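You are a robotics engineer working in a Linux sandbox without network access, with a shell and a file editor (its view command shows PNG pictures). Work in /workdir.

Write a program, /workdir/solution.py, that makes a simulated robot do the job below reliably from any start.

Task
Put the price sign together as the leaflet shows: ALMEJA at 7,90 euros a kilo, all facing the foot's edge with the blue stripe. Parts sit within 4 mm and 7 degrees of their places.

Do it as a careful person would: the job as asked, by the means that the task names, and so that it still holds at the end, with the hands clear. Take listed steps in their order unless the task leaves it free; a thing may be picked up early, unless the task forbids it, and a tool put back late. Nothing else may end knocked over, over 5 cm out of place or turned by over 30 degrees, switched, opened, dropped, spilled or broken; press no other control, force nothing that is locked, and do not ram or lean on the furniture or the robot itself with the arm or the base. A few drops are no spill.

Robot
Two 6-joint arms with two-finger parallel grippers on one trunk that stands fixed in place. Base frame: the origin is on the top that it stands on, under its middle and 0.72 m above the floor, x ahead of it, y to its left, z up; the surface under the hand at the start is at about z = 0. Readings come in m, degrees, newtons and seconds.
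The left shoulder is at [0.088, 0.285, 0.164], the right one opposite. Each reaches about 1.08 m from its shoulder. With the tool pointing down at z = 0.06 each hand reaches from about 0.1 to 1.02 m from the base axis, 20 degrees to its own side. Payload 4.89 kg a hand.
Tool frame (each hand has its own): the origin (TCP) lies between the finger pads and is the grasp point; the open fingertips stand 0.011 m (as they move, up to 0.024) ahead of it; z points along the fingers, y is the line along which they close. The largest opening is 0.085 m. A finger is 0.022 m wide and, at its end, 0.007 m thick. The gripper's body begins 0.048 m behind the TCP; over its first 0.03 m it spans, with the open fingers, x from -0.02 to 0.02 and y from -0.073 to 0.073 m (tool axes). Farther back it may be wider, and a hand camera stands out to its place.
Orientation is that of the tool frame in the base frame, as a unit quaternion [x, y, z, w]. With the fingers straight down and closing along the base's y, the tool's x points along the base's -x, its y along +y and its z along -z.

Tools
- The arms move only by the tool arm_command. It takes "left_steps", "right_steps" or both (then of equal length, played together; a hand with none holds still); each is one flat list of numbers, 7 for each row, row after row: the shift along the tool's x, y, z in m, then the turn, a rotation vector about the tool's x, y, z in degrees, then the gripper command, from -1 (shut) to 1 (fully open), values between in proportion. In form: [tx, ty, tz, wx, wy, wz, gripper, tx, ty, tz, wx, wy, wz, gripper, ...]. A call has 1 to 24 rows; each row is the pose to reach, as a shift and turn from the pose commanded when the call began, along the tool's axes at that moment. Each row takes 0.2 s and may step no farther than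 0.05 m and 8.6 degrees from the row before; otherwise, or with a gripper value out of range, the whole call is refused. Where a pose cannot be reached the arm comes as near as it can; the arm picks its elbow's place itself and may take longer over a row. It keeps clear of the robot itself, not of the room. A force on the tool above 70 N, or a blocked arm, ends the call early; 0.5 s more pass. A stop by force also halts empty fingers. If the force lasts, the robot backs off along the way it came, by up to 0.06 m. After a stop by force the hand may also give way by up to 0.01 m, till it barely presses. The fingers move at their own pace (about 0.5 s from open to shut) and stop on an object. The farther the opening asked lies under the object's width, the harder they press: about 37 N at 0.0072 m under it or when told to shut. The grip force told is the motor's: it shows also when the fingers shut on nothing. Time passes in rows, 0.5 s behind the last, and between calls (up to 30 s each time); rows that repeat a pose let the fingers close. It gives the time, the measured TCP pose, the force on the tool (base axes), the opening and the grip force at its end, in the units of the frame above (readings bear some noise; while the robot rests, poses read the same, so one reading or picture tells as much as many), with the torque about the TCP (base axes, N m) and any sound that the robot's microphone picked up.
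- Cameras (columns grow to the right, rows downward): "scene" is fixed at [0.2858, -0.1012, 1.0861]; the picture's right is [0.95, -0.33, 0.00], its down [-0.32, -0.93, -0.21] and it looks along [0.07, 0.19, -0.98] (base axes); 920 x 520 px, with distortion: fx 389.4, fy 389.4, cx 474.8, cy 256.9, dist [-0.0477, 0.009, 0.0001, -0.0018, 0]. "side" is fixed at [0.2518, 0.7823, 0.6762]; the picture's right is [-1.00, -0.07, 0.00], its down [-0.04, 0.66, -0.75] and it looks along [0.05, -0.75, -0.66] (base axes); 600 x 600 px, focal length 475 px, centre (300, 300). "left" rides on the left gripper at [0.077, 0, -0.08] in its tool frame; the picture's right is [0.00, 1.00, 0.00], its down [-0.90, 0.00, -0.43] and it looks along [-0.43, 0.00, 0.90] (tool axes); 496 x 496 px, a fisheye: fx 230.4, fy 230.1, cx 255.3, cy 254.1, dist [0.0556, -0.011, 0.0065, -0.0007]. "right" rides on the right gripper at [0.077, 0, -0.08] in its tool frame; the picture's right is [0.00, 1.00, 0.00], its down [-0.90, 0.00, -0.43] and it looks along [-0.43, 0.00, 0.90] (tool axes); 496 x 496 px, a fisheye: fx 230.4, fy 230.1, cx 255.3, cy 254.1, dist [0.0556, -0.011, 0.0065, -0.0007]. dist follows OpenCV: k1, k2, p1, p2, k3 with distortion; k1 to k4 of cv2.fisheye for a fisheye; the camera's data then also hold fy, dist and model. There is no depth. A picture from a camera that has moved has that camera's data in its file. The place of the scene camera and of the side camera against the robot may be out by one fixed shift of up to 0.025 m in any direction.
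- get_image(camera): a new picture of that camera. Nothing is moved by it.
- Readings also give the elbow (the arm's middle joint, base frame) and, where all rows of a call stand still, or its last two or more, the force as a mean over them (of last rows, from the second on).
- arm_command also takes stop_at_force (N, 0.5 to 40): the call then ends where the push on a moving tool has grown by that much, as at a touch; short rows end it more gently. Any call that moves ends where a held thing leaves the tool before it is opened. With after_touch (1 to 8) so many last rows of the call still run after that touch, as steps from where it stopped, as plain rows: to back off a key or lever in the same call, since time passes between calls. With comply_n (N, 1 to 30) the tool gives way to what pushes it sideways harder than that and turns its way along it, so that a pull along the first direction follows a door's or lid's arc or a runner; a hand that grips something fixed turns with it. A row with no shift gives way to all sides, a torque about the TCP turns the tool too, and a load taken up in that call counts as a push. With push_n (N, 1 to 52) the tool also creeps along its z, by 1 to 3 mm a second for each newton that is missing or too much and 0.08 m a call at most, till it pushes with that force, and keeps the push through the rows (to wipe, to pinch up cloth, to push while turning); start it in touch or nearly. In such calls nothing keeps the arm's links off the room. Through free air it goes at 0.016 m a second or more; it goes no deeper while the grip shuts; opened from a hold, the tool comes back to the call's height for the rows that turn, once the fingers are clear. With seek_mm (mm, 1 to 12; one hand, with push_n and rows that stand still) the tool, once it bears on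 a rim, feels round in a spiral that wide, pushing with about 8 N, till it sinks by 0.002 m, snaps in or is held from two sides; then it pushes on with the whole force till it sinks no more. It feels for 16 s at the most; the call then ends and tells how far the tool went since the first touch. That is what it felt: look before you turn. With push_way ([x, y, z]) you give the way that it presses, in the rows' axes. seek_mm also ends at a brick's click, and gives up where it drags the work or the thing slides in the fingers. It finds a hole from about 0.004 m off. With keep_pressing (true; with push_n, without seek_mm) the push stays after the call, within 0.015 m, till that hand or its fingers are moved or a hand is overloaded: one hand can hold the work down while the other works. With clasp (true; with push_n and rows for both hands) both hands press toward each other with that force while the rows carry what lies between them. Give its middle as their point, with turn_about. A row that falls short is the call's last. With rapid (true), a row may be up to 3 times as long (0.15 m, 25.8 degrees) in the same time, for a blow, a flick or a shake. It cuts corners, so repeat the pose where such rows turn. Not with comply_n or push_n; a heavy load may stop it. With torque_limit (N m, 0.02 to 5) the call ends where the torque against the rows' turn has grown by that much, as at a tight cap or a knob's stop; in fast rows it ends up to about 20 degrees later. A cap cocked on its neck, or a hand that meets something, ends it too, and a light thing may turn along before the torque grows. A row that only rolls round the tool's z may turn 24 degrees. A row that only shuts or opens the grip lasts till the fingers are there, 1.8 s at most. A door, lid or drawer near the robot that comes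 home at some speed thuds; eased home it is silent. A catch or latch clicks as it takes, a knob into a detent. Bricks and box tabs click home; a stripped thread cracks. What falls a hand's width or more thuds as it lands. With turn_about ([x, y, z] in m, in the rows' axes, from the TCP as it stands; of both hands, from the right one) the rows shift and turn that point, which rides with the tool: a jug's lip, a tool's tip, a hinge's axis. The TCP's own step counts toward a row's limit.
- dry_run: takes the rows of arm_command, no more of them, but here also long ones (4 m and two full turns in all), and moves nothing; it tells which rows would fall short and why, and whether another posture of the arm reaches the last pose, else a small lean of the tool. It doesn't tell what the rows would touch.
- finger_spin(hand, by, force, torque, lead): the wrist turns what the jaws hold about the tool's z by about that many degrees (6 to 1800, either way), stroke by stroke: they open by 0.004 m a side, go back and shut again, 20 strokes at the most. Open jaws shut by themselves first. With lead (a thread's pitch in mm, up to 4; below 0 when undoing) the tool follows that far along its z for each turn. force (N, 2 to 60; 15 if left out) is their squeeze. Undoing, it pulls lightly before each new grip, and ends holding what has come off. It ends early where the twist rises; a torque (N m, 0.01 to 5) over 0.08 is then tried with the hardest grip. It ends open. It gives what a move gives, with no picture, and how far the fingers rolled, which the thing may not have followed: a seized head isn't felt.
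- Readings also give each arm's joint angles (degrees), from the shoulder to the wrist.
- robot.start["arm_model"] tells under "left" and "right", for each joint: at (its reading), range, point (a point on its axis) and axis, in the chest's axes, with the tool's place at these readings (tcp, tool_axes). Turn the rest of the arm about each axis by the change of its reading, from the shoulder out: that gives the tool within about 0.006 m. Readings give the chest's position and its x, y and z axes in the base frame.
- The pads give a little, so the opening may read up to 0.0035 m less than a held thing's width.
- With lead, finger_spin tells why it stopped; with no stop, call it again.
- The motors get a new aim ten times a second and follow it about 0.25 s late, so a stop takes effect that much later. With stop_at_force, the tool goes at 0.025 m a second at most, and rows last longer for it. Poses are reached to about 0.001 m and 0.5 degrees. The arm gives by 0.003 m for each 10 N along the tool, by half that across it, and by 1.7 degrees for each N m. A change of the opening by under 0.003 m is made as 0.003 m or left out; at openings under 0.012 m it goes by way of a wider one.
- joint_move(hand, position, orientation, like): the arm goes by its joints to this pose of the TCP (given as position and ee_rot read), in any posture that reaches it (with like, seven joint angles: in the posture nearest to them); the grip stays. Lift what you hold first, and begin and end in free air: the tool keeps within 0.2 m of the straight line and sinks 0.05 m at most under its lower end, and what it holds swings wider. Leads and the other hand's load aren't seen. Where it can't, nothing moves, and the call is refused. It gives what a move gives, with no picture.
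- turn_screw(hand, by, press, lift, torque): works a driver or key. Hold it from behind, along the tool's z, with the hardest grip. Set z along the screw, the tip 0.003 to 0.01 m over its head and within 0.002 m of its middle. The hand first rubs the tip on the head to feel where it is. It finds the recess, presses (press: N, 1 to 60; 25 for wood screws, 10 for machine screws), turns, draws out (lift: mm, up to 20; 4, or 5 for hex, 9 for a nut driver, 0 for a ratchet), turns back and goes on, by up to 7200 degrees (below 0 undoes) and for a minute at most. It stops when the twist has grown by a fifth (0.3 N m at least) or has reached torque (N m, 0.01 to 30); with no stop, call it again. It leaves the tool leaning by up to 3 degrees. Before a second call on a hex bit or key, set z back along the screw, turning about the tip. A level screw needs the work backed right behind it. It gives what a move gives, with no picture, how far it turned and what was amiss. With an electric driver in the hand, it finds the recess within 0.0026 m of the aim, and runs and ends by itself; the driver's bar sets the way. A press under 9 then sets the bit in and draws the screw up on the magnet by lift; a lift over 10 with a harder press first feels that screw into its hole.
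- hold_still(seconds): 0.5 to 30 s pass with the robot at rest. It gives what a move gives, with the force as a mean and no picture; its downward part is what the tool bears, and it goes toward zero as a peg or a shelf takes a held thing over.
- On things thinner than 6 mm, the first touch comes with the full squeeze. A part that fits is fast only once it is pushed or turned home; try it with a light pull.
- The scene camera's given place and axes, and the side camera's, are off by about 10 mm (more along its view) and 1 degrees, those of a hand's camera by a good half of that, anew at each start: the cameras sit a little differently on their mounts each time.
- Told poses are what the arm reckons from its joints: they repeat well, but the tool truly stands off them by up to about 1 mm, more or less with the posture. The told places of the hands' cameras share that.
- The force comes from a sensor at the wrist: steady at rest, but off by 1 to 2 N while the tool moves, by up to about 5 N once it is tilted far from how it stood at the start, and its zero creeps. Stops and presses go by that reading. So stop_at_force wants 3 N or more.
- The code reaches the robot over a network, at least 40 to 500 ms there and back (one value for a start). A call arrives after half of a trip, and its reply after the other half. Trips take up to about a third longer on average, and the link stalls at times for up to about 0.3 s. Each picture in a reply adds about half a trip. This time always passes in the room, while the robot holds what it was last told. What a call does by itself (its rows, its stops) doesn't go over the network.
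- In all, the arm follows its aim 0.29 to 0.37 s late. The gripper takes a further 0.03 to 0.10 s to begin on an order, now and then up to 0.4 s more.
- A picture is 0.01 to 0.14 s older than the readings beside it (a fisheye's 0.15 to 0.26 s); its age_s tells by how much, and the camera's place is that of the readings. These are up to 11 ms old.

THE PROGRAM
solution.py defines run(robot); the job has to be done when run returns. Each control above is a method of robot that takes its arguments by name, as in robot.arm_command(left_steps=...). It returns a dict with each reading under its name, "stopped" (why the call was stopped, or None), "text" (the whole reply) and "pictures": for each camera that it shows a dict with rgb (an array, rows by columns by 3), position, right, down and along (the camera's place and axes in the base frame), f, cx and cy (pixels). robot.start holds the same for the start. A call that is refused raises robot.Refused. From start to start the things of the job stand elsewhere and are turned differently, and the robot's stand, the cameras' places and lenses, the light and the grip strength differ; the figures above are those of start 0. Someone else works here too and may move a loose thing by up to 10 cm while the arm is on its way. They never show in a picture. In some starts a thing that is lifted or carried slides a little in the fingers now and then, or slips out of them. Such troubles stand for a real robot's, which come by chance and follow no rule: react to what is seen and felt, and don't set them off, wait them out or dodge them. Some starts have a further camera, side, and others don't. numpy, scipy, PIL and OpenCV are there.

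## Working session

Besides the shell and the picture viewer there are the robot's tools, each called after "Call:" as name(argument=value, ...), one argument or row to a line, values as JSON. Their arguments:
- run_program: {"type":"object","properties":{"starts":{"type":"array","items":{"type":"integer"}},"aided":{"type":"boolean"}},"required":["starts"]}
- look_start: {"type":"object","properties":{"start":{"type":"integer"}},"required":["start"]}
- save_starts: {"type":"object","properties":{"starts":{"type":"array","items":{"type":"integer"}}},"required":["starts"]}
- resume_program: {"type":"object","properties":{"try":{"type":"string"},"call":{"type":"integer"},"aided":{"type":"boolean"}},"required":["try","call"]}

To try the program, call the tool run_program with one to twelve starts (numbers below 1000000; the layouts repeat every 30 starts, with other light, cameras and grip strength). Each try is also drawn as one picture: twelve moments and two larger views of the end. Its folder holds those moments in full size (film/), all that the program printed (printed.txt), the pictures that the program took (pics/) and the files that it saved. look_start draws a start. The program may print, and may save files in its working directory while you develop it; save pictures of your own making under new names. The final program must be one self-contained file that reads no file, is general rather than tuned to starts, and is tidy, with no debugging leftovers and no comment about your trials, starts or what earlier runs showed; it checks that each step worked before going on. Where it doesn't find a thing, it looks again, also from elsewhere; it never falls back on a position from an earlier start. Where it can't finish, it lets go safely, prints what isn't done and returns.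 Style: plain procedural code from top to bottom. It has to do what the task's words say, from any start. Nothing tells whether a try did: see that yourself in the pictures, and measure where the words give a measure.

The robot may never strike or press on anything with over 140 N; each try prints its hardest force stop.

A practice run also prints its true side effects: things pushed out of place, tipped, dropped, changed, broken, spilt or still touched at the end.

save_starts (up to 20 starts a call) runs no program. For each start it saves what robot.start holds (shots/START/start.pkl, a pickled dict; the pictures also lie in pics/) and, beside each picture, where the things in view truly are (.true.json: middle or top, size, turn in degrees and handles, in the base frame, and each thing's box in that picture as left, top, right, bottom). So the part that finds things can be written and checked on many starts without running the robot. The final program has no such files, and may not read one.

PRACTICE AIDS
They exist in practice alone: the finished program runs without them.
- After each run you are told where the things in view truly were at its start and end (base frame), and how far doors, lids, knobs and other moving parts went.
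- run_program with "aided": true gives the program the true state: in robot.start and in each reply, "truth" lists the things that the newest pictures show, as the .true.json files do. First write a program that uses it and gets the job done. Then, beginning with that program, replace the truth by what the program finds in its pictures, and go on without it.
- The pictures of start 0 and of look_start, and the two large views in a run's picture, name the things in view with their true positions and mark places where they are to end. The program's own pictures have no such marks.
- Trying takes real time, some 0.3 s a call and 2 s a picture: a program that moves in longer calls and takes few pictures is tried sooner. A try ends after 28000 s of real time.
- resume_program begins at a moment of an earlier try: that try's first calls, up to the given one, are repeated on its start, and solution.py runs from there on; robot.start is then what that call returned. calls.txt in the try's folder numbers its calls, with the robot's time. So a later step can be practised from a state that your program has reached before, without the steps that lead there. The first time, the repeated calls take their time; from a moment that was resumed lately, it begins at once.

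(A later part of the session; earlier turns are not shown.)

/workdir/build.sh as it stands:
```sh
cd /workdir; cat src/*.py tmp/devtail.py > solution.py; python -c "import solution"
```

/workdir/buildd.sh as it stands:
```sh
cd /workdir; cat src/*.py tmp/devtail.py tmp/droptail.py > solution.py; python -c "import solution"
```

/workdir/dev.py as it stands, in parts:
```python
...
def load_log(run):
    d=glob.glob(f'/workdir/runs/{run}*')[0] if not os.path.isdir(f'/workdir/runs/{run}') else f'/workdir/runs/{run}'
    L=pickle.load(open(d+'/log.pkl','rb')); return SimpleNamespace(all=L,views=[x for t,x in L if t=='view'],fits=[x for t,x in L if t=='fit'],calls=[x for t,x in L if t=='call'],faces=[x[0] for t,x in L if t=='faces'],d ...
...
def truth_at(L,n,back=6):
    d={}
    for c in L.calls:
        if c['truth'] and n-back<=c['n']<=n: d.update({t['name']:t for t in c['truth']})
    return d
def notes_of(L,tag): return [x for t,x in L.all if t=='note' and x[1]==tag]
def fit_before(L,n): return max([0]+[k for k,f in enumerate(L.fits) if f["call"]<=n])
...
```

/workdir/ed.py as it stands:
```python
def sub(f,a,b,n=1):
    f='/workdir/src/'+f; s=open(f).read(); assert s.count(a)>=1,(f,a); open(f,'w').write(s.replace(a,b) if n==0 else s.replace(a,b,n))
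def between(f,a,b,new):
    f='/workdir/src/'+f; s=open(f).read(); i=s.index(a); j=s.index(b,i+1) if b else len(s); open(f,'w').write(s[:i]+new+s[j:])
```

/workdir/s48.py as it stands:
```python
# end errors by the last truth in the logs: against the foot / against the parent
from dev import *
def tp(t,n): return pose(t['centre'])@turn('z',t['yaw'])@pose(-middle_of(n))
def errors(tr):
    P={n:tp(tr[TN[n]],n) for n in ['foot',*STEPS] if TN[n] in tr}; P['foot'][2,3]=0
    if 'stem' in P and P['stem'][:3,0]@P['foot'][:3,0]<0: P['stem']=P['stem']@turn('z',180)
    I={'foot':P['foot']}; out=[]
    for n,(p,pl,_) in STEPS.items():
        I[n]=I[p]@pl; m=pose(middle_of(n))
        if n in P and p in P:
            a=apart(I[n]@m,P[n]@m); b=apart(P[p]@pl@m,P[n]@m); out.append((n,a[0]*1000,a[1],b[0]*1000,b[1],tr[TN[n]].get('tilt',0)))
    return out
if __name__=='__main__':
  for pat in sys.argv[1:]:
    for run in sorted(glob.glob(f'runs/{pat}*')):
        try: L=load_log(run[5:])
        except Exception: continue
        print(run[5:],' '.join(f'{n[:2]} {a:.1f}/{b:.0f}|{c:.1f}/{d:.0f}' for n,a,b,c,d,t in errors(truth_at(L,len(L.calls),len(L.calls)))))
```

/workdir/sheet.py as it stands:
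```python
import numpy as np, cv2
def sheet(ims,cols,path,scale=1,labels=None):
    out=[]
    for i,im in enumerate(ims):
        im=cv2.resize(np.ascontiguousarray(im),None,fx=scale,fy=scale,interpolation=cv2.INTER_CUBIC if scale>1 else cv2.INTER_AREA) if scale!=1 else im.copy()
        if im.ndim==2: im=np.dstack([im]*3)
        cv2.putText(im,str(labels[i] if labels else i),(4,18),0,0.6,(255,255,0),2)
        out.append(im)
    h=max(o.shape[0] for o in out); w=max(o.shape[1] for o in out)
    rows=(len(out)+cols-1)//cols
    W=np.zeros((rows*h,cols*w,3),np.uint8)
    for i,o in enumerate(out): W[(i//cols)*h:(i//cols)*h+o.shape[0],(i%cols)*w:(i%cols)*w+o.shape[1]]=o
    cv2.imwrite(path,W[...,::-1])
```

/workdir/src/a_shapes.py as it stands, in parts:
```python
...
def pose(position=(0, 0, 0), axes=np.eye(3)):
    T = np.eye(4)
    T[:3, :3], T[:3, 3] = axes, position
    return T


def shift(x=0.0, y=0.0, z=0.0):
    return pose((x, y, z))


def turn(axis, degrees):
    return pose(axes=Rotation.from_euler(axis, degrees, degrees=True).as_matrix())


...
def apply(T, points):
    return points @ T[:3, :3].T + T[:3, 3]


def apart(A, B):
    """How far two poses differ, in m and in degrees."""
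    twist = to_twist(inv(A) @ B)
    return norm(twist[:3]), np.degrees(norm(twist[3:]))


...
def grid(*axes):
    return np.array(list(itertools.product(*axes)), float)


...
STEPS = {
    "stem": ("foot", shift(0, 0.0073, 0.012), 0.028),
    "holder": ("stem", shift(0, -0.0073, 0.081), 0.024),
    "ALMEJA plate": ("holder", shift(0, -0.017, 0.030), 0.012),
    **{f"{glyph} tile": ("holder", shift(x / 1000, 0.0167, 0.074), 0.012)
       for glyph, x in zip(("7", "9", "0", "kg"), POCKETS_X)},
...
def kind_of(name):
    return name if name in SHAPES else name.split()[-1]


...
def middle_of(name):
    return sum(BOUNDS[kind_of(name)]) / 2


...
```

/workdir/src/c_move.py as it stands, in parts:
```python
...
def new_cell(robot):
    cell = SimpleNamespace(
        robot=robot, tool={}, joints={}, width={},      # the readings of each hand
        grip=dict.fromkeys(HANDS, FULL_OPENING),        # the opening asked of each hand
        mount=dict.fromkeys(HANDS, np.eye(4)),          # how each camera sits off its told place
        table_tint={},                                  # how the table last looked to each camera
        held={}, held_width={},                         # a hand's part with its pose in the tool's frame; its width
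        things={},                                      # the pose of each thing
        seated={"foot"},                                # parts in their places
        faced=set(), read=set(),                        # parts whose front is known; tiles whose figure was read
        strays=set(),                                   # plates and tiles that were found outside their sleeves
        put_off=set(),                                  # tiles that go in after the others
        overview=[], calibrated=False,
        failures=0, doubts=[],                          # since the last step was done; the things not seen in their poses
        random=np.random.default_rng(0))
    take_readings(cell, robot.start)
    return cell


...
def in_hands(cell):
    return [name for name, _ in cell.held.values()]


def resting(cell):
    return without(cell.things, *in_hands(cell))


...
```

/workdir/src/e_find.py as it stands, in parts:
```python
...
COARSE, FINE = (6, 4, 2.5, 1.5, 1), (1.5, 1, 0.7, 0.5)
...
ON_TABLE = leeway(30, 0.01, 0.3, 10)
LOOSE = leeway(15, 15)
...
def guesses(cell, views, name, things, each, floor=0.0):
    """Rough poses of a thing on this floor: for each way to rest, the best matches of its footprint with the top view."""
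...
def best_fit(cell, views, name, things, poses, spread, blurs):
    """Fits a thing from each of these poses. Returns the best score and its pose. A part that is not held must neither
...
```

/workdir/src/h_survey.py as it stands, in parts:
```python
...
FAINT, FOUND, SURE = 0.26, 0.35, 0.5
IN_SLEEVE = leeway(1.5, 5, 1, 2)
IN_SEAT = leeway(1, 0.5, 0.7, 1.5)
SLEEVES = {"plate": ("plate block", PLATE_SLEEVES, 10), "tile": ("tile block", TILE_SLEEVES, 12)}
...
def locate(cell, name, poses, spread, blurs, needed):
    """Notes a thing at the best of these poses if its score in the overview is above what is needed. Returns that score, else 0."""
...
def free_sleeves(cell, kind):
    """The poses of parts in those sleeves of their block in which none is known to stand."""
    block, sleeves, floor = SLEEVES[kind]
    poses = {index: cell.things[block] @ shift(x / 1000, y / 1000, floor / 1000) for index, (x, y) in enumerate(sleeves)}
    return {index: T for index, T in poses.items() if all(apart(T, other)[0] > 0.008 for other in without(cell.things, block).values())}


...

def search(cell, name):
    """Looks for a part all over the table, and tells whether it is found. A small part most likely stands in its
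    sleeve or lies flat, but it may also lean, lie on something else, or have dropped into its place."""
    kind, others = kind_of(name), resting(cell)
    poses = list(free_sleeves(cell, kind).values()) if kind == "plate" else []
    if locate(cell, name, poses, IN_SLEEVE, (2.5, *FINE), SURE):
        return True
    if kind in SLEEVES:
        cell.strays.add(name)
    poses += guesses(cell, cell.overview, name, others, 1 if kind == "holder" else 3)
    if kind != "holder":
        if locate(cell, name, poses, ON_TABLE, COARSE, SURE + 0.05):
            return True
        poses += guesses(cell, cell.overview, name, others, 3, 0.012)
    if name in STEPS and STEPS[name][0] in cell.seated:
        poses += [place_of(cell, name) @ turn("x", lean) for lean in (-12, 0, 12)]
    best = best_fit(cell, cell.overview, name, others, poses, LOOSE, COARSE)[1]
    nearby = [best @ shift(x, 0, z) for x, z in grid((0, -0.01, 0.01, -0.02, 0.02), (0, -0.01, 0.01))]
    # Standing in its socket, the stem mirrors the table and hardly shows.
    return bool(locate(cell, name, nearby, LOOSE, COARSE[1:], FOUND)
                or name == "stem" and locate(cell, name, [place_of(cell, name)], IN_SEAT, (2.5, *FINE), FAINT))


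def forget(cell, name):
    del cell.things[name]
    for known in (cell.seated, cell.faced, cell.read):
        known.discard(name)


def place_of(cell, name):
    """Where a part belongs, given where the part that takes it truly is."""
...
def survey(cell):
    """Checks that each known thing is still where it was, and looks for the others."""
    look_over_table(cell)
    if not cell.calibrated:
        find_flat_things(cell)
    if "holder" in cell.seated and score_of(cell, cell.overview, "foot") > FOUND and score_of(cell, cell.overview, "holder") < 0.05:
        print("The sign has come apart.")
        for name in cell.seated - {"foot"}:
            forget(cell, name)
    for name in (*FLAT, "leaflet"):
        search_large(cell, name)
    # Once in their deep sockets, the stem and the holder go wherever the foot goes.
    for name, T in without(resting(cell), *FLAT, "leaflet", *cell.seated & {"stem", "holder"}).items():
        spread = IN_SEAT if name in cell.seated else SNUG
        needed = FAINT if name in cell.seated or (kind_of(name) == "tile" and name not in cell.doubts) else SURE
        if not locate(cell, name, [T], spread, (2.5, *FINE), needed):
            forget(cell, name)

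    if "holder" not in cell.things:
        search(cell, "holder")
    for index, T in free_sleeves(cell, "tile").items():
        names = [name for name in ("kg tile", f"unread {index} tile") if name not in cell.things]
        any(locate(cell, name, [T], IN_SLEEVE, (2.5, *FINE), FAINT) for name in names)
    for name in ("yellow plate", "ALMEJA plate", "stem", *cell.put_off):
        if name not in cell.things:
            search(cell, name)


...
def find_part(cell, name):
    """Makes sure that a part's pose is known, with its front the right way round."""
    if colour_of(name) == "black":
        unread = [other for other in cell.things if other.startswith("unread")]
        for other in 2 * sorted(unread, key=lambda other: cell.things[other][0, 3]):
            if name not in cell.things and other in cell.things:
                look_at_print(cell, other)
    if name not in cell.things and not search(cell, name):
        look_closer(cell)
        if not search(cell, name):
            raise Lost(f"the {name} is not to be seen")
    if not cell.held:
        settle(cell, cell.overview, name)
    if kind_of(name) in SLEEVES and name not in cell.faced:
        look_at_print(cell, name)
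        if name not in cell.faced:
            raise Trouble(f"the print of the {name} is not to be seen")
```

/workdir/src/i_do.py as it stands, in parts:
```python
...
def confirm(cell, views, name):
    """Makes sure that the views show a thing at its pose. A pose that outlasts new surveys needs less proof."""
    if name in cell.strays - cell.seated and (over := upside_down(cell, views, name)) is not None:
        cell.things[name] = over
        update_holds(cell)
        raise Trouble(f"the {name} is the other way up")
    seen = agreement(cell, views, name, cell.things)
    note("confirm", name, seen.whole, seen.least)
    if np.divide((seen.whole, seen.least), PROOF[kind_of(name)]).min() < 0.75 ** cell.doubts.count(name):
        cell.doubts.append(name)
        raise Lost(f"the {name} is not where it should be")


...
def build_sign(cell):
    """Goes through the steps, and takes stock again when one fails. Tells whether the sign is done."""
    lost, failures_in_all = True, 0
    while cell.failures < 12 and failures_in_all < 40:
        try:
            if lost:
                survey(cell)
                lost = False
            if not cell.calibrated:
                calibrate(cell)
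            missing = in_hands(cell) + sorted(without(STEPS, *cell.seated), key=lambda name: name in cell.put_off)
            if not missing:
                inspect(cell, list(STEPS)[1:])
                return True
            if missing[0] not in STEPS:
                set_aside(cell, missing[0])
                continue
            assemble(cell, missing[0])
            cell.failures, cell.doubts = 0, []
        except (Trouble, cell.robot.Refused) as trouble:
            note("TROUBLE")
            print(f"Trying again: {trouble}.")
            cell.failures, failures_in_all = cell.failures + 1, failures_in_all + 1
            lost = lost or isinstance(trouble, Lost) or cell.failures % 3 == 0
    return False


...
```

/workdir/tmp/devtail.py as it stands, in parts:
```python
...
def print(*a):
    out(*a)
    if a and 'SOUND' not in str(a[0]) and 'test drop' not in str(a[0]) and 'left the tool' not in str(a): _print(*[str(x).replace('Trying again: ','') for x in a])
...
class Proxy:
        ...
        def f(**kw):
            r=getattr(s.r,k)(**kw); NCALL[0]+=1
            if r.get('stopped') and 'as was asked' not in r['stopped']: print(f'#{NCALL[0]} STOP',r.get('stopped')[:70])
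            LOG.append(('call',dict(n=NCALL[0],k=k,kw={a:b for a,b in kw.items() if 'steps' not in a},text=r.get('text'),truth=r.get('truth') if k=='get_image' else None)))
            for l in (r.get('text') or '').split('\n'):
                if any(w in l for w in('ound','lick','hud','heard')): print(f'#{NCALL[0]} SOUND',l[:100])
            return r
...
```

```bash
cd /workdir; export OMP_NUM_THREADS=1; python s48.py 023 | cut -c1-130; sed -n '/9 tile slipped/,/has to wait/p' runs/023_start55/notes.txt | grep -v "^#[0-9]* \(aim\|figure\|SOUND\|STOP\)" | sed 's/foot:0.[0-9]* leaflet:0.[0-9]* ALMEJA plate:0.[0-9]*//; s/Trying again: //' | cut -c1-150; cat > t4.py <<'E'
from dev import *
L=load_log('023_start55'); o=[]
for n,tag,a in notes_of(L,'TROUBLE')[1:]:
    t=truth_at(L,n+25,25).get('nine tile'); f=L.fits[fit_before(L,n)]
    if t: print(n,t['centre'],t['yaw'],t['tilt'],apply(f['after']['9 tile'],middle_of('tile')).round(3))
E
python t4.py
```

```text
023_start39 st 0.5/1|0.5/1 ho 0.0/1|0.5/0 AL 1.4/1|1.1/0 7  0.7/1|0.9/0 9  0.9/1|0.8/0 0  0.6/1|0.9/0 kg 0.8/1|1.0/0
023_start42 st 0.8/0|0.8/0 ho 1.0/0|1.4/0 AL 0.9/0|0.7/0 7  1.0/0|1.1/0 9  1.2/0|0.8/0 0  0.9/0|0.9/0 kg 0.7/0|1.2/0
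023_start44 st 0.7/0|0.7/0 ho 0.0/1|0.7/1 AL 1.1/1|1.0/0 7  1.1/1|1.4/0 9  1.2/1|1.6/0 0  0.6/1|0.6/0 kg 1.4/1|0.7/0
023_start45 st 0.7/0|0.7/0 ho 0.0/1|0.7/1 AL 0.8/1|0.6/0 7  1.0/1|0.7/0 9  1.2/1|0.8/0 0  0.8/1|1.2/0 kg 0.8/1|1.1/0
023_start46 st 1.0/0|1.0/0 ho 1.0/0|0.5/0 AL 1.5/0|0.5/0 7  1.2/0|1.1/0 9  1.3/0|0.9/0 0  0.8/0|1.0/0 kg 0.9/0|0.7/0
023_start47 st 1.1/0|1.1/0 ho 1.0/0|1.0/0 AL 0.7/0|1.0/0 7  1.4/0|0.9/0 9  1.1/0|0.6/0 0  1.3/1|1.1/1 kg 0.9/1|0.8/1
023_start55 st 0.9/0|0.9/0 ho 0.0/0|0.9/0 AL 0.5/0|0.5/0 7  1.1/1|1.1/1 9  0.6/0|0.6/0 0  0.6/0|0.6/0 kg 0.7/0|0.7/0
the 9 tile slipped out of the right hand.
#219 TROUBLE  settle:0.15/0.42/47 wayup:0.01/0.01 9 tile:0.01/0.01
the 9 tile is not where it should be.
#244 TROUBLE  settle:0.42/0.49/5 wayup:0.34/0.48
the 9 tile is the other way up.
#268 print 9 tile 44.4  settle:0.38/0.51/16 wayup:0.54/0.39 9 tile:0.57/0.50
#268 plan 9 tile left w6 at[ 0  0 18] lean30 => w6 at[ 0  0 44] lean0
#275 closed 9 tile 0.0004021 0.0059 0.006 settle:0.57/0.53/1 wayup:0.57/0.53 9 tile:0.56/0.58 ~foot:0.60/0.57
#282 held 9 tile [1.4, -0.3, -0.1, -0.0, 0.8, -0.0]
#285 closed 9 tile 0.000583 0.0059 0.006 wayup:0.68/0.48 9 tile:0.65/0.68
#289 TROUBLE
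the 9 tile slipped out of the right hand.
#314 TROUBLE  settle:0.46/0.46/1 wayup:0.00/0.00 9 tile:0.00/0.00
the 9 tile is not where it should be.
#337 TROUBLE  settle:0.43/0.41/3 wayup:0.00/0.00 9 tile:0.00/0.00
the 9 tile is not where it should be.
#358 print 9 tile 50.25  wayup:0.17/0.19 9 tile:0.17/0.11
#358 TROUBLE
the 9 tile is out of reach.
#381 print 9 tile 53.5  wayup:0.11/0.10 9 tile:0.24/0.17
#381 plan 9 tile right w6 at[ 0  0 44] lean43 -> w6 at[ 0  0 44] lean45
#389 closed 9 tile 0.0006172 0 0.006 wayup:0.21/0.19 9 tile:0.21/0.16 ~tile block:0.58/0.51 ~foot:0.55/0.45 ~holder:0.68/0.60
#391 TROUBLE
the right hand did not get the 9 tile.
#413 TROUBLE  settle:0.34/0.35/8 wayup:0.01/0.00 9 tile:0.01/0.01
the 9 tile is not where it should be.
#436 print 9 tile 53.43  wayup:0.50/0.35 9 tile:0.52/0.49
#436 TROUBLE
the 9 tile has to wait till the other tiles have made room.
197 [0.361, -0.082, 0.021] -102.0 90 [0.411 0.015 0.044]
219 [0.361, -0.082, 0.021] -102.0 90 [ 0.362 -0.081  0.031]
244 [0.361, -0.082, 0.021] -102.0 90 [ 0.36  -0.082  0.02 ]
289 [0.293, -0.099, 0.015] -96.0 90 [ 0.3   -0.002  0.286]
314 [0.293, -0.099, 0.015] -96.0 90 [ 0.297 -0.712  0.033]
337 [0.293, -0.099, 0.015] -96.0 90 [ 0.08  -0.708  0.033]
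358 [0.293, -0.099, 0.015] -96.0 90 [ 0.289 -0.079  0.043]
391 [0.293, -0.099, 0.015] -96.0 90 [ 0.294 -0.085  0.025]
413 [0.293, -0.099, 0.015] -96.0 90 [ 0.27  -0.711  0.032]
436 [0.293, -0.099, 0.015] -96.0 90 [ 0.293 -0.1    0.015]
499 [0.297, -0.078, 0.011] -85.0 90 [ 0.293 -0.1    0.015]
528 [0.299, -0.073, 0.01] -85.0 90 [ 0.297 -0.08   0.01 ]
```

```bash
cd /workdir; export OMP_NUM_THREADS=1; cat > e1.py <<'E'
from ed import *
between('h_survey.py','def search(cell, name):','def forget(','''def search(cell, name):
    """Looks for a part all over the table. Returns its score if it is found, else 0. A small part most likely stands
    in its sleeve or lies flat, but it may also lean, lie on something else, or have dropped into its place."""
    cell.things.pop(name, None)
    kind, others = kind_of(name), resting(cell)
    poses = list(free_sleeves(cell, kind).values()) if kind == "plate" else []
    if score := locate(cell, name, poses, IN_SLEEVE, (2.5, *FINE), SURE):
        return score
    if kind in SLEEVES:
        cell.strays.add(name)
    poses += guesses(cell, cell.overview, name, others, 1 if kind == "holder" else 3)
    if kind != "holder":
        if score := locate(cell, name, poses, ON_TABLE, COARSE, SURE + 0.05):
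            return score
        poses += guesses(cell, cell.overview, name, others, 3, 0.012)
    if name in STEPS and STEPS[name][0] in cell.seated:
        poses += [place_of(cell, name) @ turn("x", lean) for lean in (-12, 0, 12)]
    best = best_fit(cell, cell.overview, name, others, poses, LOOSE, COARSE)[1]
    nearby = [best @ shift(x, 0, z) for x, z in grid((0, -0.01, 0.01, -0.02, 0.02), (0, -0.01, 0.01))]
    score = locate(cell, name, nearby, LOOSE, COARSE[1:], FOUND)
    # Standing in its socket, the stem mirrors the table and hardly shows.
    return score if score or name != "stem" else locate(cell, name, [place_of(cell, name)], IN_SEAT, (2.5, *FINE), FAINT)


def doubts_about(cell, name):
    """How often a thing has not been seen at its present pose."""
    return sum(other == name and (name in in_hands(cell) or apart(T, cell.things[name])[0] < 0.01) for other, T in cell.doubts)


''')
sub('h_survey.py','name not in cell.doubts) else SURE','not doubts_about(cell, name)) else SURE')
sub('h_survey.py','if name not in cell.things and not search(cell, name):','if name not in cell.things and search(cell, name) < SURE:')
sub('i_do.py','cell.doubts.count(name)','doubts_about(cell, name)',0)
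sub('i_do.py','cell.doubts.append(name)','cell.doubts.append((name, cell.things[name]))',0)
sub('c_move.py','the things not seen in their poses','things with poses they were not seen at')
E
python e1.py; grep -n "doubts" src/*.py | cut -c1-170; sh buildd.sh; cp -r src bak/src_023
```

```text
src/c_move.py:27:        failures=0, doubts=[],                          # since the last step was done; things with poses they were not seen at
src/h_survey.py:107:def doubts_about(cell, name):
src/h_survey.py:109:    return sum(other == name and (name in in_hands(cell) or apart(T, cell.things[name])[0] < 0.01) for other, T in cell.doubts)
src/h_survey.py:148:        needed = FAINT if name in cell.seated or (kind_of(name) == "tile" and not doubts_about(cell, name)) else SURE
src/i_do.py:29:    if np.divide((seen.whole, seen.least), PROOF[kind_of(name)]).min() < 0.75 ** doubts_about(cell, name):
src/i_do.py:30:        cell.doubts.append((name, cell.things[name]))
src/i_do.py:41:        if seen.points > 80 and seen.whole < 0.2 * 0.75 ** doubts_about(cell, name):
src/i_do.py:42:            cell.doubts.append((name, cell.things[name]))
src/i_do.py:338:            cell.failures, cell.doubts = 0, []
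```

Call:
run_program(
  starts=[55,30,52,58],
  aided=true,
)

```text
start 55: the program ran to its end; ended at 1987 s after 702 calls; force stops 0; side effects: none; picture: runs/024_start55/film.png
truly, at the start (base frame, m): sign foot middle [0.244, -0.151, 0.02], turned 5.0 degrees; sign stem middle [0.298, -0.265, 0.006], turned -93.0 degrees; tile holder middle [0.212, -0.645, 0.026], turned 136.0 degrees; clam name plate middle [0.379, -0.444, 0.033], turned -62.0 degrees; seven tile middle [0.328, 0.033, 0.044], turned -102.0 degrees; nine tile middle [0.411, 0.015, 0.044], turned -102.0 degrees; zero tile middle [0.261, 0.124, 0.044], turned -102.0 degrees; kilo tile middle [0.344, 0.105, 0.044], turned -102.0 degrees; leaflet middle [0.581, -0.16, 0.133], turned -91.0 degrees; two tile middle [0.427, 0.087, 0.044], turned -102.0 degrees; mussel name plate middle [0.304, -0.484, 0.033], turned -62.0 degrees; plate block middle [0.295, -0.489, 0.02], turned -62.0 degrees; tile block middle [0.336, 0.069, 0.011], turned -102.0 degrees; four tile middle [0.245, 0.051, 0.044], turned -102.0 degrees
truly, at the end (base frame, m): sign foot middle [0.244, -0.151, 0.02], turned 5.0 degrees; sign stem middle [0.244, -0.144, 0.065], turned 5.0 degrees; tile holder middle [0.244, -0.151, 0.136], turned 5.0 degrees; clam name plate middle [0.245, -0.168, 0.146], turned 5.0 degrees; seven tile middle [0.176, -0.14, 0.199], turned 5.0 degrees; nine tile middle [0.221, -0.136, 0.199], turned 5.0 degrees; zero tile middle [0.22, -0.081, 0.029], turned -85.0 degrees; kilo tile middle [0.31, -0.129, 0.199], turned 5.0 degrees; mussel name plate middle [0.304, -0.484, 0.033], turned -62.0 degrees; leaflet middle [0.581, -0.16, 0.133], turned -91.0 degrees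; plate block middle [0.295, -0.489, 0.02], turned -62.0 degrees; four tile middle [0.265, -0.132, 0.199], turned 5.0 degrees; two tile middle [0.441, 0.158, 0.021], turned -101.0 degrees
the stem slipped out of the left hand.
the stem slipped out of the left hand.
the ALMEJA plate is not where it should be.
there was no good grip on the ALMEJA plate.
the 9 tile has to wait till the other tiles have made room.
the 0 tile slipped out of the right hand.
the 0 tile slipped out of the left hand.
there was no good grip on the 9 tile.
The sign is put together.
cpu 249 pics 192 calls 702

start 30: the program ran to its end; ended at 1603 s after 575 calls; force stops 0; side effects: none; picture: runs/024_start30/film.png
truly, at the start (base frame, m): sign foot middle [0.311, 0.051, 0.02], turned -175.0 degrees; sign stem middle [0.246, -0.069, 0.006], turned -124.0 degrees; tile holder middle [0.208, -0.255, 0.039], turned -61.0 degrees; clam name plate middle [0.432, -0.229, 0.033], turned -91.0 degrees; seven tile middle [0.307, 0.22, 0.044], turned -63.0 degrees; nine tile middle [0.383, 0.258, 0.044], turned -63.0 degrees; zero tile middle [0.198, 0.248, 0.044], turned -63.0 degrees; kilo tile middle [0.274, 0.286, 0.044], turned -63.0 degrees; leaflet middle [0.575, 0.195, 0.133], turned -102.0 degrees; mussel name plate middle [0.347, -0.227, 0.033], turned -91.0 degrees; two tile middle [0.35, 0.324, 0.044], turned -63.0 degrees; plate block middle [0.337, -0.227, 0.02], turned -91.0 degrees
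truly, at the end (base frame, m): sign foot middle [0.259, 0.046, 0.02], turned -177.0 degrees; sign stem middle [0.26, 0.039, 0.065], turned 3.0 degrees; tile holder middle [0.259, 0.046, 0.136], turned -177.0 degrees; clam name plate middle [0.259, 0.063, 0.146], turned -177.0 degrees; seven tile middle [0.327, 0.032, 0.199], turned -177.0 degrees; nine tile middle [0.283, 0.03, 0.199], turned -177.0 degrees; zero tile middle [0.238, 0.028, 0.199], turned -177.0 degrees; kilo tile middle [0.193, 0.025, 0.199], turned -177.0 degrees; two tile middle [0.349, 0.324, 0.044], turned -63.0 degrees; leaflet middle [0.575, 0.195, 0.133], turned -102.0 degrees; mussel name plate middle [0.341, -0.227, 0.033], turned -91.0 degrees; plate block middle [0.334, -0.227, 0.02], turned -91.0 degrees; tile block middle [0.29, 0.253, 0.011], turned -63.0 degrees
the foot is not where it should be.
the 7 tile has to wait till the other tiles have made room.
the 0 tile has to wait till the other tiles have made room.
the kg tile has to wait till the other tiles have made room.
there was no good grip on the 0 tile.
there was no good grip on the kg tile.
there was no good grip on the kg tile.
The sign is put together.
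cpu 246 pics 164 calls 575

start 52: the program ran to its end; ended at 2083 s after 706 calls; force stops 0; side effects: none; picture: runs/024_start52/film.png
truly, at the start (base frame, m): sign foot middle [0.284, -0.007, 0.02], turned 58.0 degrees; sign stem middle [0.255, -0.139, 0.006], turned -90.0 degrees; tile holder middle [0.156, -0.163, 0.031], turned 65.0 degrees; clam name plate middle [0.37, -0.316, 0.033], turned -102.0 degrees; seven tile middle [0.315, 0.178, 0.044], turned -90.0 degrees; nine tile middle [0.4, 0.178, 0.044], turned -90.0 degrees; zero tile middle [0.229, 0.251, 0.044], turned -90.0 degrees; kilo tile middle [0.314, 0.252, 0.044], turned -90.0 degrees; leaflet middle [0.554, 0.131, 0.133], turned -92.0 degrees; two tile middle [0.399, 0.252, 0.044], turned -90.0 degrees; mussel name plate middle [0.287, -0.299, 0.033], turned -102.0 degrees; plate block middle [0.277, -0.297, 0.02], turned -102.0 degrees
truly, at the end (base frame, m): sign foot middle [0.284, -0.007, 0.02], turned 58.0 degrees; sign stem middle [0.278, -0.003, 0.065], turned 58.0 degrees; tile holder middle [0.283, -0.006, 0.136], turned 58.0 degrees; clam name plate middle [0.35, -0.293, 0.033], turned -104.0 degrees; seven tile middle [0.233, -0.055, 0.199], turned 58.0 degrees; nine tile middle [0.257, -0.016, 0.199], turned 58.0 degrees; zero tile middle [0.28, 0.022, 0.199], turned 58.0 degrees; kilo tile middle [0.304, 0.06, 0.199], turned 58.0 degrees; two tile middle [0.399, 0.252, 0.044], turned -89.0 degrees; mussel name plate middle [0.286, -0.299, 0.033], turned -101.0 degrees; leaflet middle [0.554, 0.131, 0.133], turned -92.0 degrees; plate block middle [0.276, -0.297, 0.02], turned -101.0 degrees; tile block middle [0.314, 0.215, 0.011],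 turned -89.0 degrees
the ALMEJA plate is not to be seen.
the ALMEJA plate is not where it should be.
the ALMEJA plate is not to be seen.
the ALMEJA plate is not where it should be.
the ALMEJA plate is the other way up.
the ALMEJA plate is not to be seen.
the ALMEJA plate is not to be seen.
the ALMEJA plate is not to be seen.
== SKIP ALMEJA plate
The sign is put together.
cpu 405 pics 222 calls 706

start 58: the program ran to its end; ended at 2330 s after 798 calls; force stops 0; side effects: none; picture: runs/024_start58/film.png
truly, at the start (base frame, m): sign foot middle [0.433, -0.016, 0.02], turned -89.0 degrees; sign stem middle [0.208, -0.02, 0.006], turned -105.0 degrees; tile holder middle [0.187, -0.212, 0.043], turned 95.0 degrees; clam name plate middle [0.425, -0.237, 0.033], turned -77.0 degrees; seven tile middle [0.215, 0.085, 0.044], turned -102.0 degrees; nine tile middle [0.298, 0.067, 0.044], turned -102.0 degrees; zero tile middle [0.147, 0.175, 0.044], turned -102.0 degrees; kilo tile middle [0.23, 0.157, 0.044], turned -102.0 degrees; leaflet middle [0.622, 0.123, 0.133], turned -89.0 degrees; two tile middle [0.313, 0.139, 0.044], turned -102.0 degrees; mussel name plate middle [0.342, -0.255, 0.033], turned -77.0 degrees; plate block middle [0.332, -0.257, 0.02], turned -77.0 degrees; tile block middle [0.222, 0.121, 0.011], turned -102.0 degrees
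truly, at the end (base frame, m): sign foot middle [0.433, -0.016, 0.02], turned -89.0 degrees; sign stem middle [0.44, -0.016, 0.065], turned 91.0 degrees; tile holder middle [0.433, -0.016, 0.136], turned -89.0 degrees; clam name plate middle [0.416, -0.016, 0.146], turned -89.0 degrees; seven tile middle [0.449, 0.051, 0.199], turned -89.0 degrees; nine tile middle [0.449, 0.006, 0.199], turned -89.0 degrees; zero tile middle [0.45, -0.039, 0.199], turned -89.0 degrees; kilo tile middle [0.45, -0.083, 0.199], turned -89.0 degrees; mussel name plate middle [0.342, -0.255, 0.033], turned -77.0 degrees; plate block middle [0.332, -0.257, 0.02], turned -77.0 degrees; leaflet middle [0.622, 0.123, 0.133], turned -89.0 degrees
the stem slipped out of the right hand.
the stem slipped out of the right hand.
the stem slipped out of the right hand.
there was no good grip on the ALMEJA plate.
the 9 tile is not to be seen.
the 9 tile is not to be seen.
the 9 tile is not to be seen.
the 9 tile is not to be seen.
the 9 tile is not to be seen.
the 9 tile is the other way up.
The sign is put together.
cpu 406 pics 237 calls 798
```

```bash
cd /workdir && sh build.sh; cat runs/024_start55/notes.txt | cut -c1-200 | tail -120; cat runs/024_start55/printed.txt | tail -20
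```

```text
#268 floor 0.003817 foot:0.66 leaflet:0.73 ALMEJA plate:0.88 wayup:0.89/0.61 ALMEJA plate:0.91/0.87 ~plate block:0.73/0.73 ~foot:0.53/0.46
#270 closed ALMEJA plate 0.00124 0.0456 0.046
#279 held ALMEJA plate [0.0, 3.4, -0.2, -0.0, 0.2, 0.2]
#282 closed ALMEJA plate 0.0004446 0.0059 0.006 wayup:0.82/0.48 ALMEJA plate:0.82/0.81
#291 held ALMEJA plate [0.1, -0.9, 0.7, 0.0, 0.0, -0.0]
#291 high ALMEJA plate [-0.0, 0.9, 73.2, 0.0, 0.0, 0.0] wayup:0.87/0.58 ALMEJA plate:0.83/0.79 holder:0.73/0.75 ~plate block:0.75/0.70 ~foot:0.70/0.71 ~tile block:0.71/0.64 ~holder:0.74/0.75
#297 held ALMEJA plate [0.5, 0.2, -0.0, 0.0, 0.0, 0.0]
#297 low ALMEJA plate [0.2, 0.8, 18.8, 0.2, 0.0, 0.1] wayup:0.87/0.60 ALMEJA plate:0.90/0.84 holder:0.68/0.57
#299 aim 0 0 -0.001228
#303 done ALMEJA plate [0.0, -0.9, -0.2, -0.8, 0.1, 0.0] holder:0.68/0.62 wayup:0.88/0.61 ALMEJA plate:0.91/0.85
#306 print unread 2 tile 47.82 unread 2 tile:0.60/0.57
#306 figure 4 0.7879 9 0.5652
#306 print kg tile 29.45
#306 print unread 5 tile 47.76
#306 figure 0 0.8965 9 0.7537
#309 print unread 1 tile 35.32 unread 1 tile:0.62/0.59
#309 figure 7 0.894 2 0.8121
#309 print unread 3 tile 35.51
#309 figure 2 0.8955 7 0.7434
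#309 plan 7 tile right w6 at[ 0  0 44] lean15 -> w6 at[ 0  0 44] lean15
#317 closed 7 tile 0.0009846 0.0059 0.006 7 tile:0.53/0.54 ~tile block:0.69/0.70
#321 SOUND heard: thud
== TEST DROP 7 tile
#321 TROUBLE
Trying again: test drop 7 tile.
#343 print unread 0 tile 41.61 foot:0.64 leaflet:0.78 ALMEJA plate:0.70 unread 0 tile:0.54/0.55
#343 figure 9 0.9169 0 0.7838
#348 print 7 tile 4.324 settle:0.74/0.74/0 wayup:0.72/0.50 7 tile:0.75/0.71
#348 plan 7 tile left w41 at[ 0 -1 38] lean1 => w6 at[ 0  0 44] lean1
#355 floor 0.001698 settle:0.67/0.67/1 wayup:0.66/0.44 7 tile:0.69/0.65 ~foot:0.55/0.46 ~tile block:0.69/0.71
#357 closed 7 tile 0.0005126 0.0412 0.041
#364 held 7 tile [0.4, -2.7, -1.0, -3.1, -0.0, -0.0]
#367 closed 7 tile 0.0005892 0.0059 0.006 wayup:0.68/0.39 7 tile:0.76/0.61
#376 held 7 tile [-0.3, -0.6, -1.1, 0.0, -0.0, -0.0]
#376 high 7 tile [-0.1, -0.3, 70.2, 0.5, -0.1, 0.2] wayup:0.57/0.36 7 tile:0.59/0.55 holder:0.67/0.65 ~plate block:0.76/0.66 ~foot:0.56/0.54 ~tile block:0.60/0.48 ~holder:0.67/0.65
#384 held 7 tile [0.4, -0.6, -0.9, -0.0, 0.0, -0.0]
#384 low 7 tile [-0.8, 0.1, 18.8, -0.1, 0.1, -0.1] wayup:0.57/0.44 7 tile:0.62/0.52 holder:0.66/0.64
#386 aim 0 0 -0.001265
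#390 done 7 tile [-0.5, -0.8, -0.9, -0.6, -0.0, -0.5] holder:0.66/0.63 wayup:0.52/0.36 7 tile:0.58/0.46
#390 plan 9 tile right w6 at[ 0  0 44] lean0 -> w6 at[ 0  0 44] lean0
#399 closed 9 tile 0.0004937 0.0059 0.006 9 tile:0.53/0.50 ~tile block:0.67/0.60
#403 SOUND heard: thud
== TEST DROP 9 tile
#403 TROUBLE
Trying again: test drop 9 tile.
#424 print 9 tile 56.13 foot:0.63 leaflet:0.76 ALMEJA plate:0.73 wayup:0.58/0.41 9 tile:0.66/0.54
#424 figure 9 0.8937 0 0.7618
#424 TROUBLE
Trying again: the 9 tile has to wait till the other tiles have made room.
#424 plan 0 tile right w6 at[ 0  0 18] lean0 -> w6 at[ 0  0 18] lean0
#430 closed 0 tile 0.0004297 0.0059 0.006 0 tile:0.44/0.42 ~tile block:0.73/0.69
#433 STOP stopped in row 6 (right hand): the held thing left the tool; the comma
#433 TROUBLE
Trying again: the 0 tile slipped out of the right hand.
#458 print 0 tile 53.22 foot:0.64 leaflet:0.72 ALMEJA plate:0.74 wayup:0.68/0.48 0 tile:0.69/0.68
#458 figure 0 0.871 9 0.7072
#458 plan 0 tile left w41 at[ 0  1 38] lean2 => w6 at[ 0  0 44] lean0
#468 floor 0.001528 wayup:0.49/0.38 0 tile:0.53/0.45 ~foot:0.38/0.32 ~tile block:0.77/0.75
#470 closed 0 tile 0.0003857 0.0409 0.041
#474 STOP stopped in row 9 (left hand): the held thing left the tool; the comman
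#474 SOUND heard: thud
#474 TROUBLE
Trying again: the 0 tile slipped out of the left hand.
#496 print 0 tile 6.276 foot:0.60 leaflet:0.73 ALMEJA plate:0.74 settle:0.68/0.68/0 wayup:0.55/0.38 0 tile:0.63/0.47
#496 plan 0 tile left w41 at[ 0 -1 38] lean1 => w6 at[ 0  0 44] lean0
#505 floor 0.001945 settle:0.62/0.63/1 wayup:0.63/0.43 0 tile:0.66/0.59 ~foot:0.36/0.29 ~tile block:0.71/0.73
#507 closed 0 tile 0.0009706 0.0409 0.041
#514 held 0 tile [0.2, 0.9, -0.1, -0.3, 0.0, -0.6]
#517 closed 0 tile 0.0008057 0.0059 0.006 wayup:0.65/0.35 0 tile:0.69/0.62
#526 held 0 tile [-0.0, -0.5, -0.3, 0.0, 0.1, -0.0]
#526 high 0 tile [-0.1, -0.3, 69.7, 0.6, 0.3, 0.3] wayup:0.74/0.47 0 tile:0.73/0.71 holder:0.73/0.73 ~plate block:0.71/0.61 ~foot:0.57/0.53 ~tile block:0.65/0.57 ~holder:0.73/0.73
#533 held 0 tile [-0.1, -0.5, -1.2, -0.0, 0.2, -0.0]
#533 low 0 tile [0.1, 0.2, 18.8, -0.2, 0.0, -0.1] wayup:0.61/0.45 0 tile:0.63/0.59 holder:0.74/0.73
#535 aim 0 0 -0.0004184
#539 done 0 tile [-0.6, 0.2, -0.9, 0.6, 0.1, 0.5] holder:0.74/0.73 wayup:0.57/0.44 0 tile:0.59/0.56
#539 plan kg tile right w6 at[ 0  0 44] lean15 -> w6 at[ 0  0 44] lean15
#547 closed kg tile 0.0004267 0.0059 0.006 kg tile:0.58/0.59 ~tile block:0.71/0.66
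#551 SOUND heard: thud
== TEST DROP kg tile
#551 TROUBLE
Trying again: test drop kg tile.
#573 print kg tile 5.223 foot:0.64 leaflet:0.77 ALMEJA plate:0.70 settle:0.71/0.71/0 wayup:0.86/0.63 kg tile:0.85/0.87
#573 plan kg tile left w6 at[ 0  0 18] lean15 => w6 at[ 0  0 44] lean1
#582 closed kg tile 0.0002738 0.0059 0.006 settle:0.77/0.80/1 wayup:0.80/0.60 kg tile:0.76/0.78
#589 held kg tile [-0.1, -0.1, -1.2, -0.0, 4.1, -0.0]
#592 closed kg tile 0.0007079 0.0059 0.006 wayup:0.74/0.45 kg tile:0.79/0.68
#604 held kg tile [-1.1, -0.9, -0.1, 0.0, 0.1, -0.0]
#604 high kg tile [-2.2, -0.5, 69.0, 0.3, 0.4, 0.0] wayup:0.72/0.42 kg tile:0.72/0.74 holder:0.76/0.75 ~plate block:0.75/0.66 ~foot:0.56/0.55 ~tile block:0.67/0.61 ~holder:0.75/0.74
#611 held kg tile [0.4, -0.5, -1.0, 0.0, 0.6, 0.0]
#611 low kg tile [0.3, 0.4, 18.7, 0.0, 0.4, 0.2] wayup:0.78/0.52 kg tile:0.78/0.78 holder:0.74/0.73
#613 aim 0 0 -0.001293
#617 done kg tile [-0.4, 0.2, -0.8, 1.0, 0.2, -1.0] holder:0.73/0.73 wayup:0.67/0.48 kg tile:0.68/0.66
#617 drag 9 tile left [0.019 0.088 0.   ] 5.962
#623 TROUBLE
Trying again: there was no good grip on the 9 tile.
#645 print 9 tile 37.98 foot:0.64 leaflet:0.75 ALMEJA plate:0.84 wayup:0.41/0.29 9 tile:0.44/0.37
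#645 figure 9 0.905 0 0.7635
#645 plan 9 tile left w41 at[ 0  1 54] lean0 => w6 at[ 0  0 44] lean1
#654 floor -3.307e-05 wayup:0.54/0.33 9 tile:0.58/0.52 ~tile block:0.57/0.42
#656 closed 9 tile 0.0008104 0.0409 0.041
#666 held 9 tile [1.0, 3.5, -0.9, 2.5, -0.0, -0.2]
#669 closed 9 tile 0.0009483 0.0059 0.006 wayup:0.61/0.42 9 tile:0.64/0.58
#678 held 9 tile [-0.0, -1.8, 1.5, 0.0, 0.1, -0.0]
#678 high 9 tile [-0.2, -1.8, 72.2, -0.0, 0.1, -0.1] wayup:0.64/0.44 9 tile:0.67/0.63 holder:0.70/0.71 ~plate block:0.72/0.63 ~foot:0.42/0.40 ~tile block:0.63/0.51 ~holder:0.71/0.71
#687 held 9 tile [-0.1, -0.6, -0.2, 0.0, 0.3, 0.0]
#687 low 9 tile [-0.5, -0.0, 19.3, 0.4, 0.0, -0.1] wayup:0.55/0.38 9 tile:0.57/0.53 holder:0.72/0.67
#689 aim 0 0 -0.0003991
#693 done 9 tile [-0.0, -0.1, -1.0, 0.7, -0.8, 1.3] holder:0.72/0.69 wayup:0.46/0.35 9 tile:0.53/0.40
#699 final holder [-0.2, -0.5, 2.4, -0.1, 0.2, -0.4] holder:0.67/0.69 holder:0.67/0.69
#699 print ALMEJA plate 36.85 ALMEJA plate:0.90/0.83
#699 final ALMEJA plate [-0.3, -0.3, -0.7, 0.4, 0.0, 0.0]
#699 print 7 tile 34.99 7 tile:0.62/0.51
#699 figure 7 0.8342 2 0.7518
#699 final 7 tile [-0.1, 0.1, -1.0, 0.1, -0.1, -0.6]
#699 final 9 tile [0.4, 0.1, -0.9, 0.1, -0.3, -1.0] 9 tile:0.49/0.36
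#699 final 0 tile [-0.4, -0.5, -0.5, 0.3, -0.1, -0.6] 0 tile:0.50/0.45
#699 print kg tile 32.14 kg tile:0.86/0.88
#699 final kg tile [0.1, 0.1, -0.7, 0.3, -0.1, -0.6]
The sign is put together.
cpu 249 pics 192 calls 702
the stem slipped out of the left hand.
the stem slipped out of the left hand.
the ALMEJA plate is not where it should be.
there was no good grip on the ALMEJA plate.
the 9 tile has to wait till the other tiles have made room.
the 0 tile slipped out of the right hand.
the 0 tile slipped out of the left hand.
there was no good grip on the 9 tile.
The sign is put together.
cpu 249 pics 192 calls 702
```

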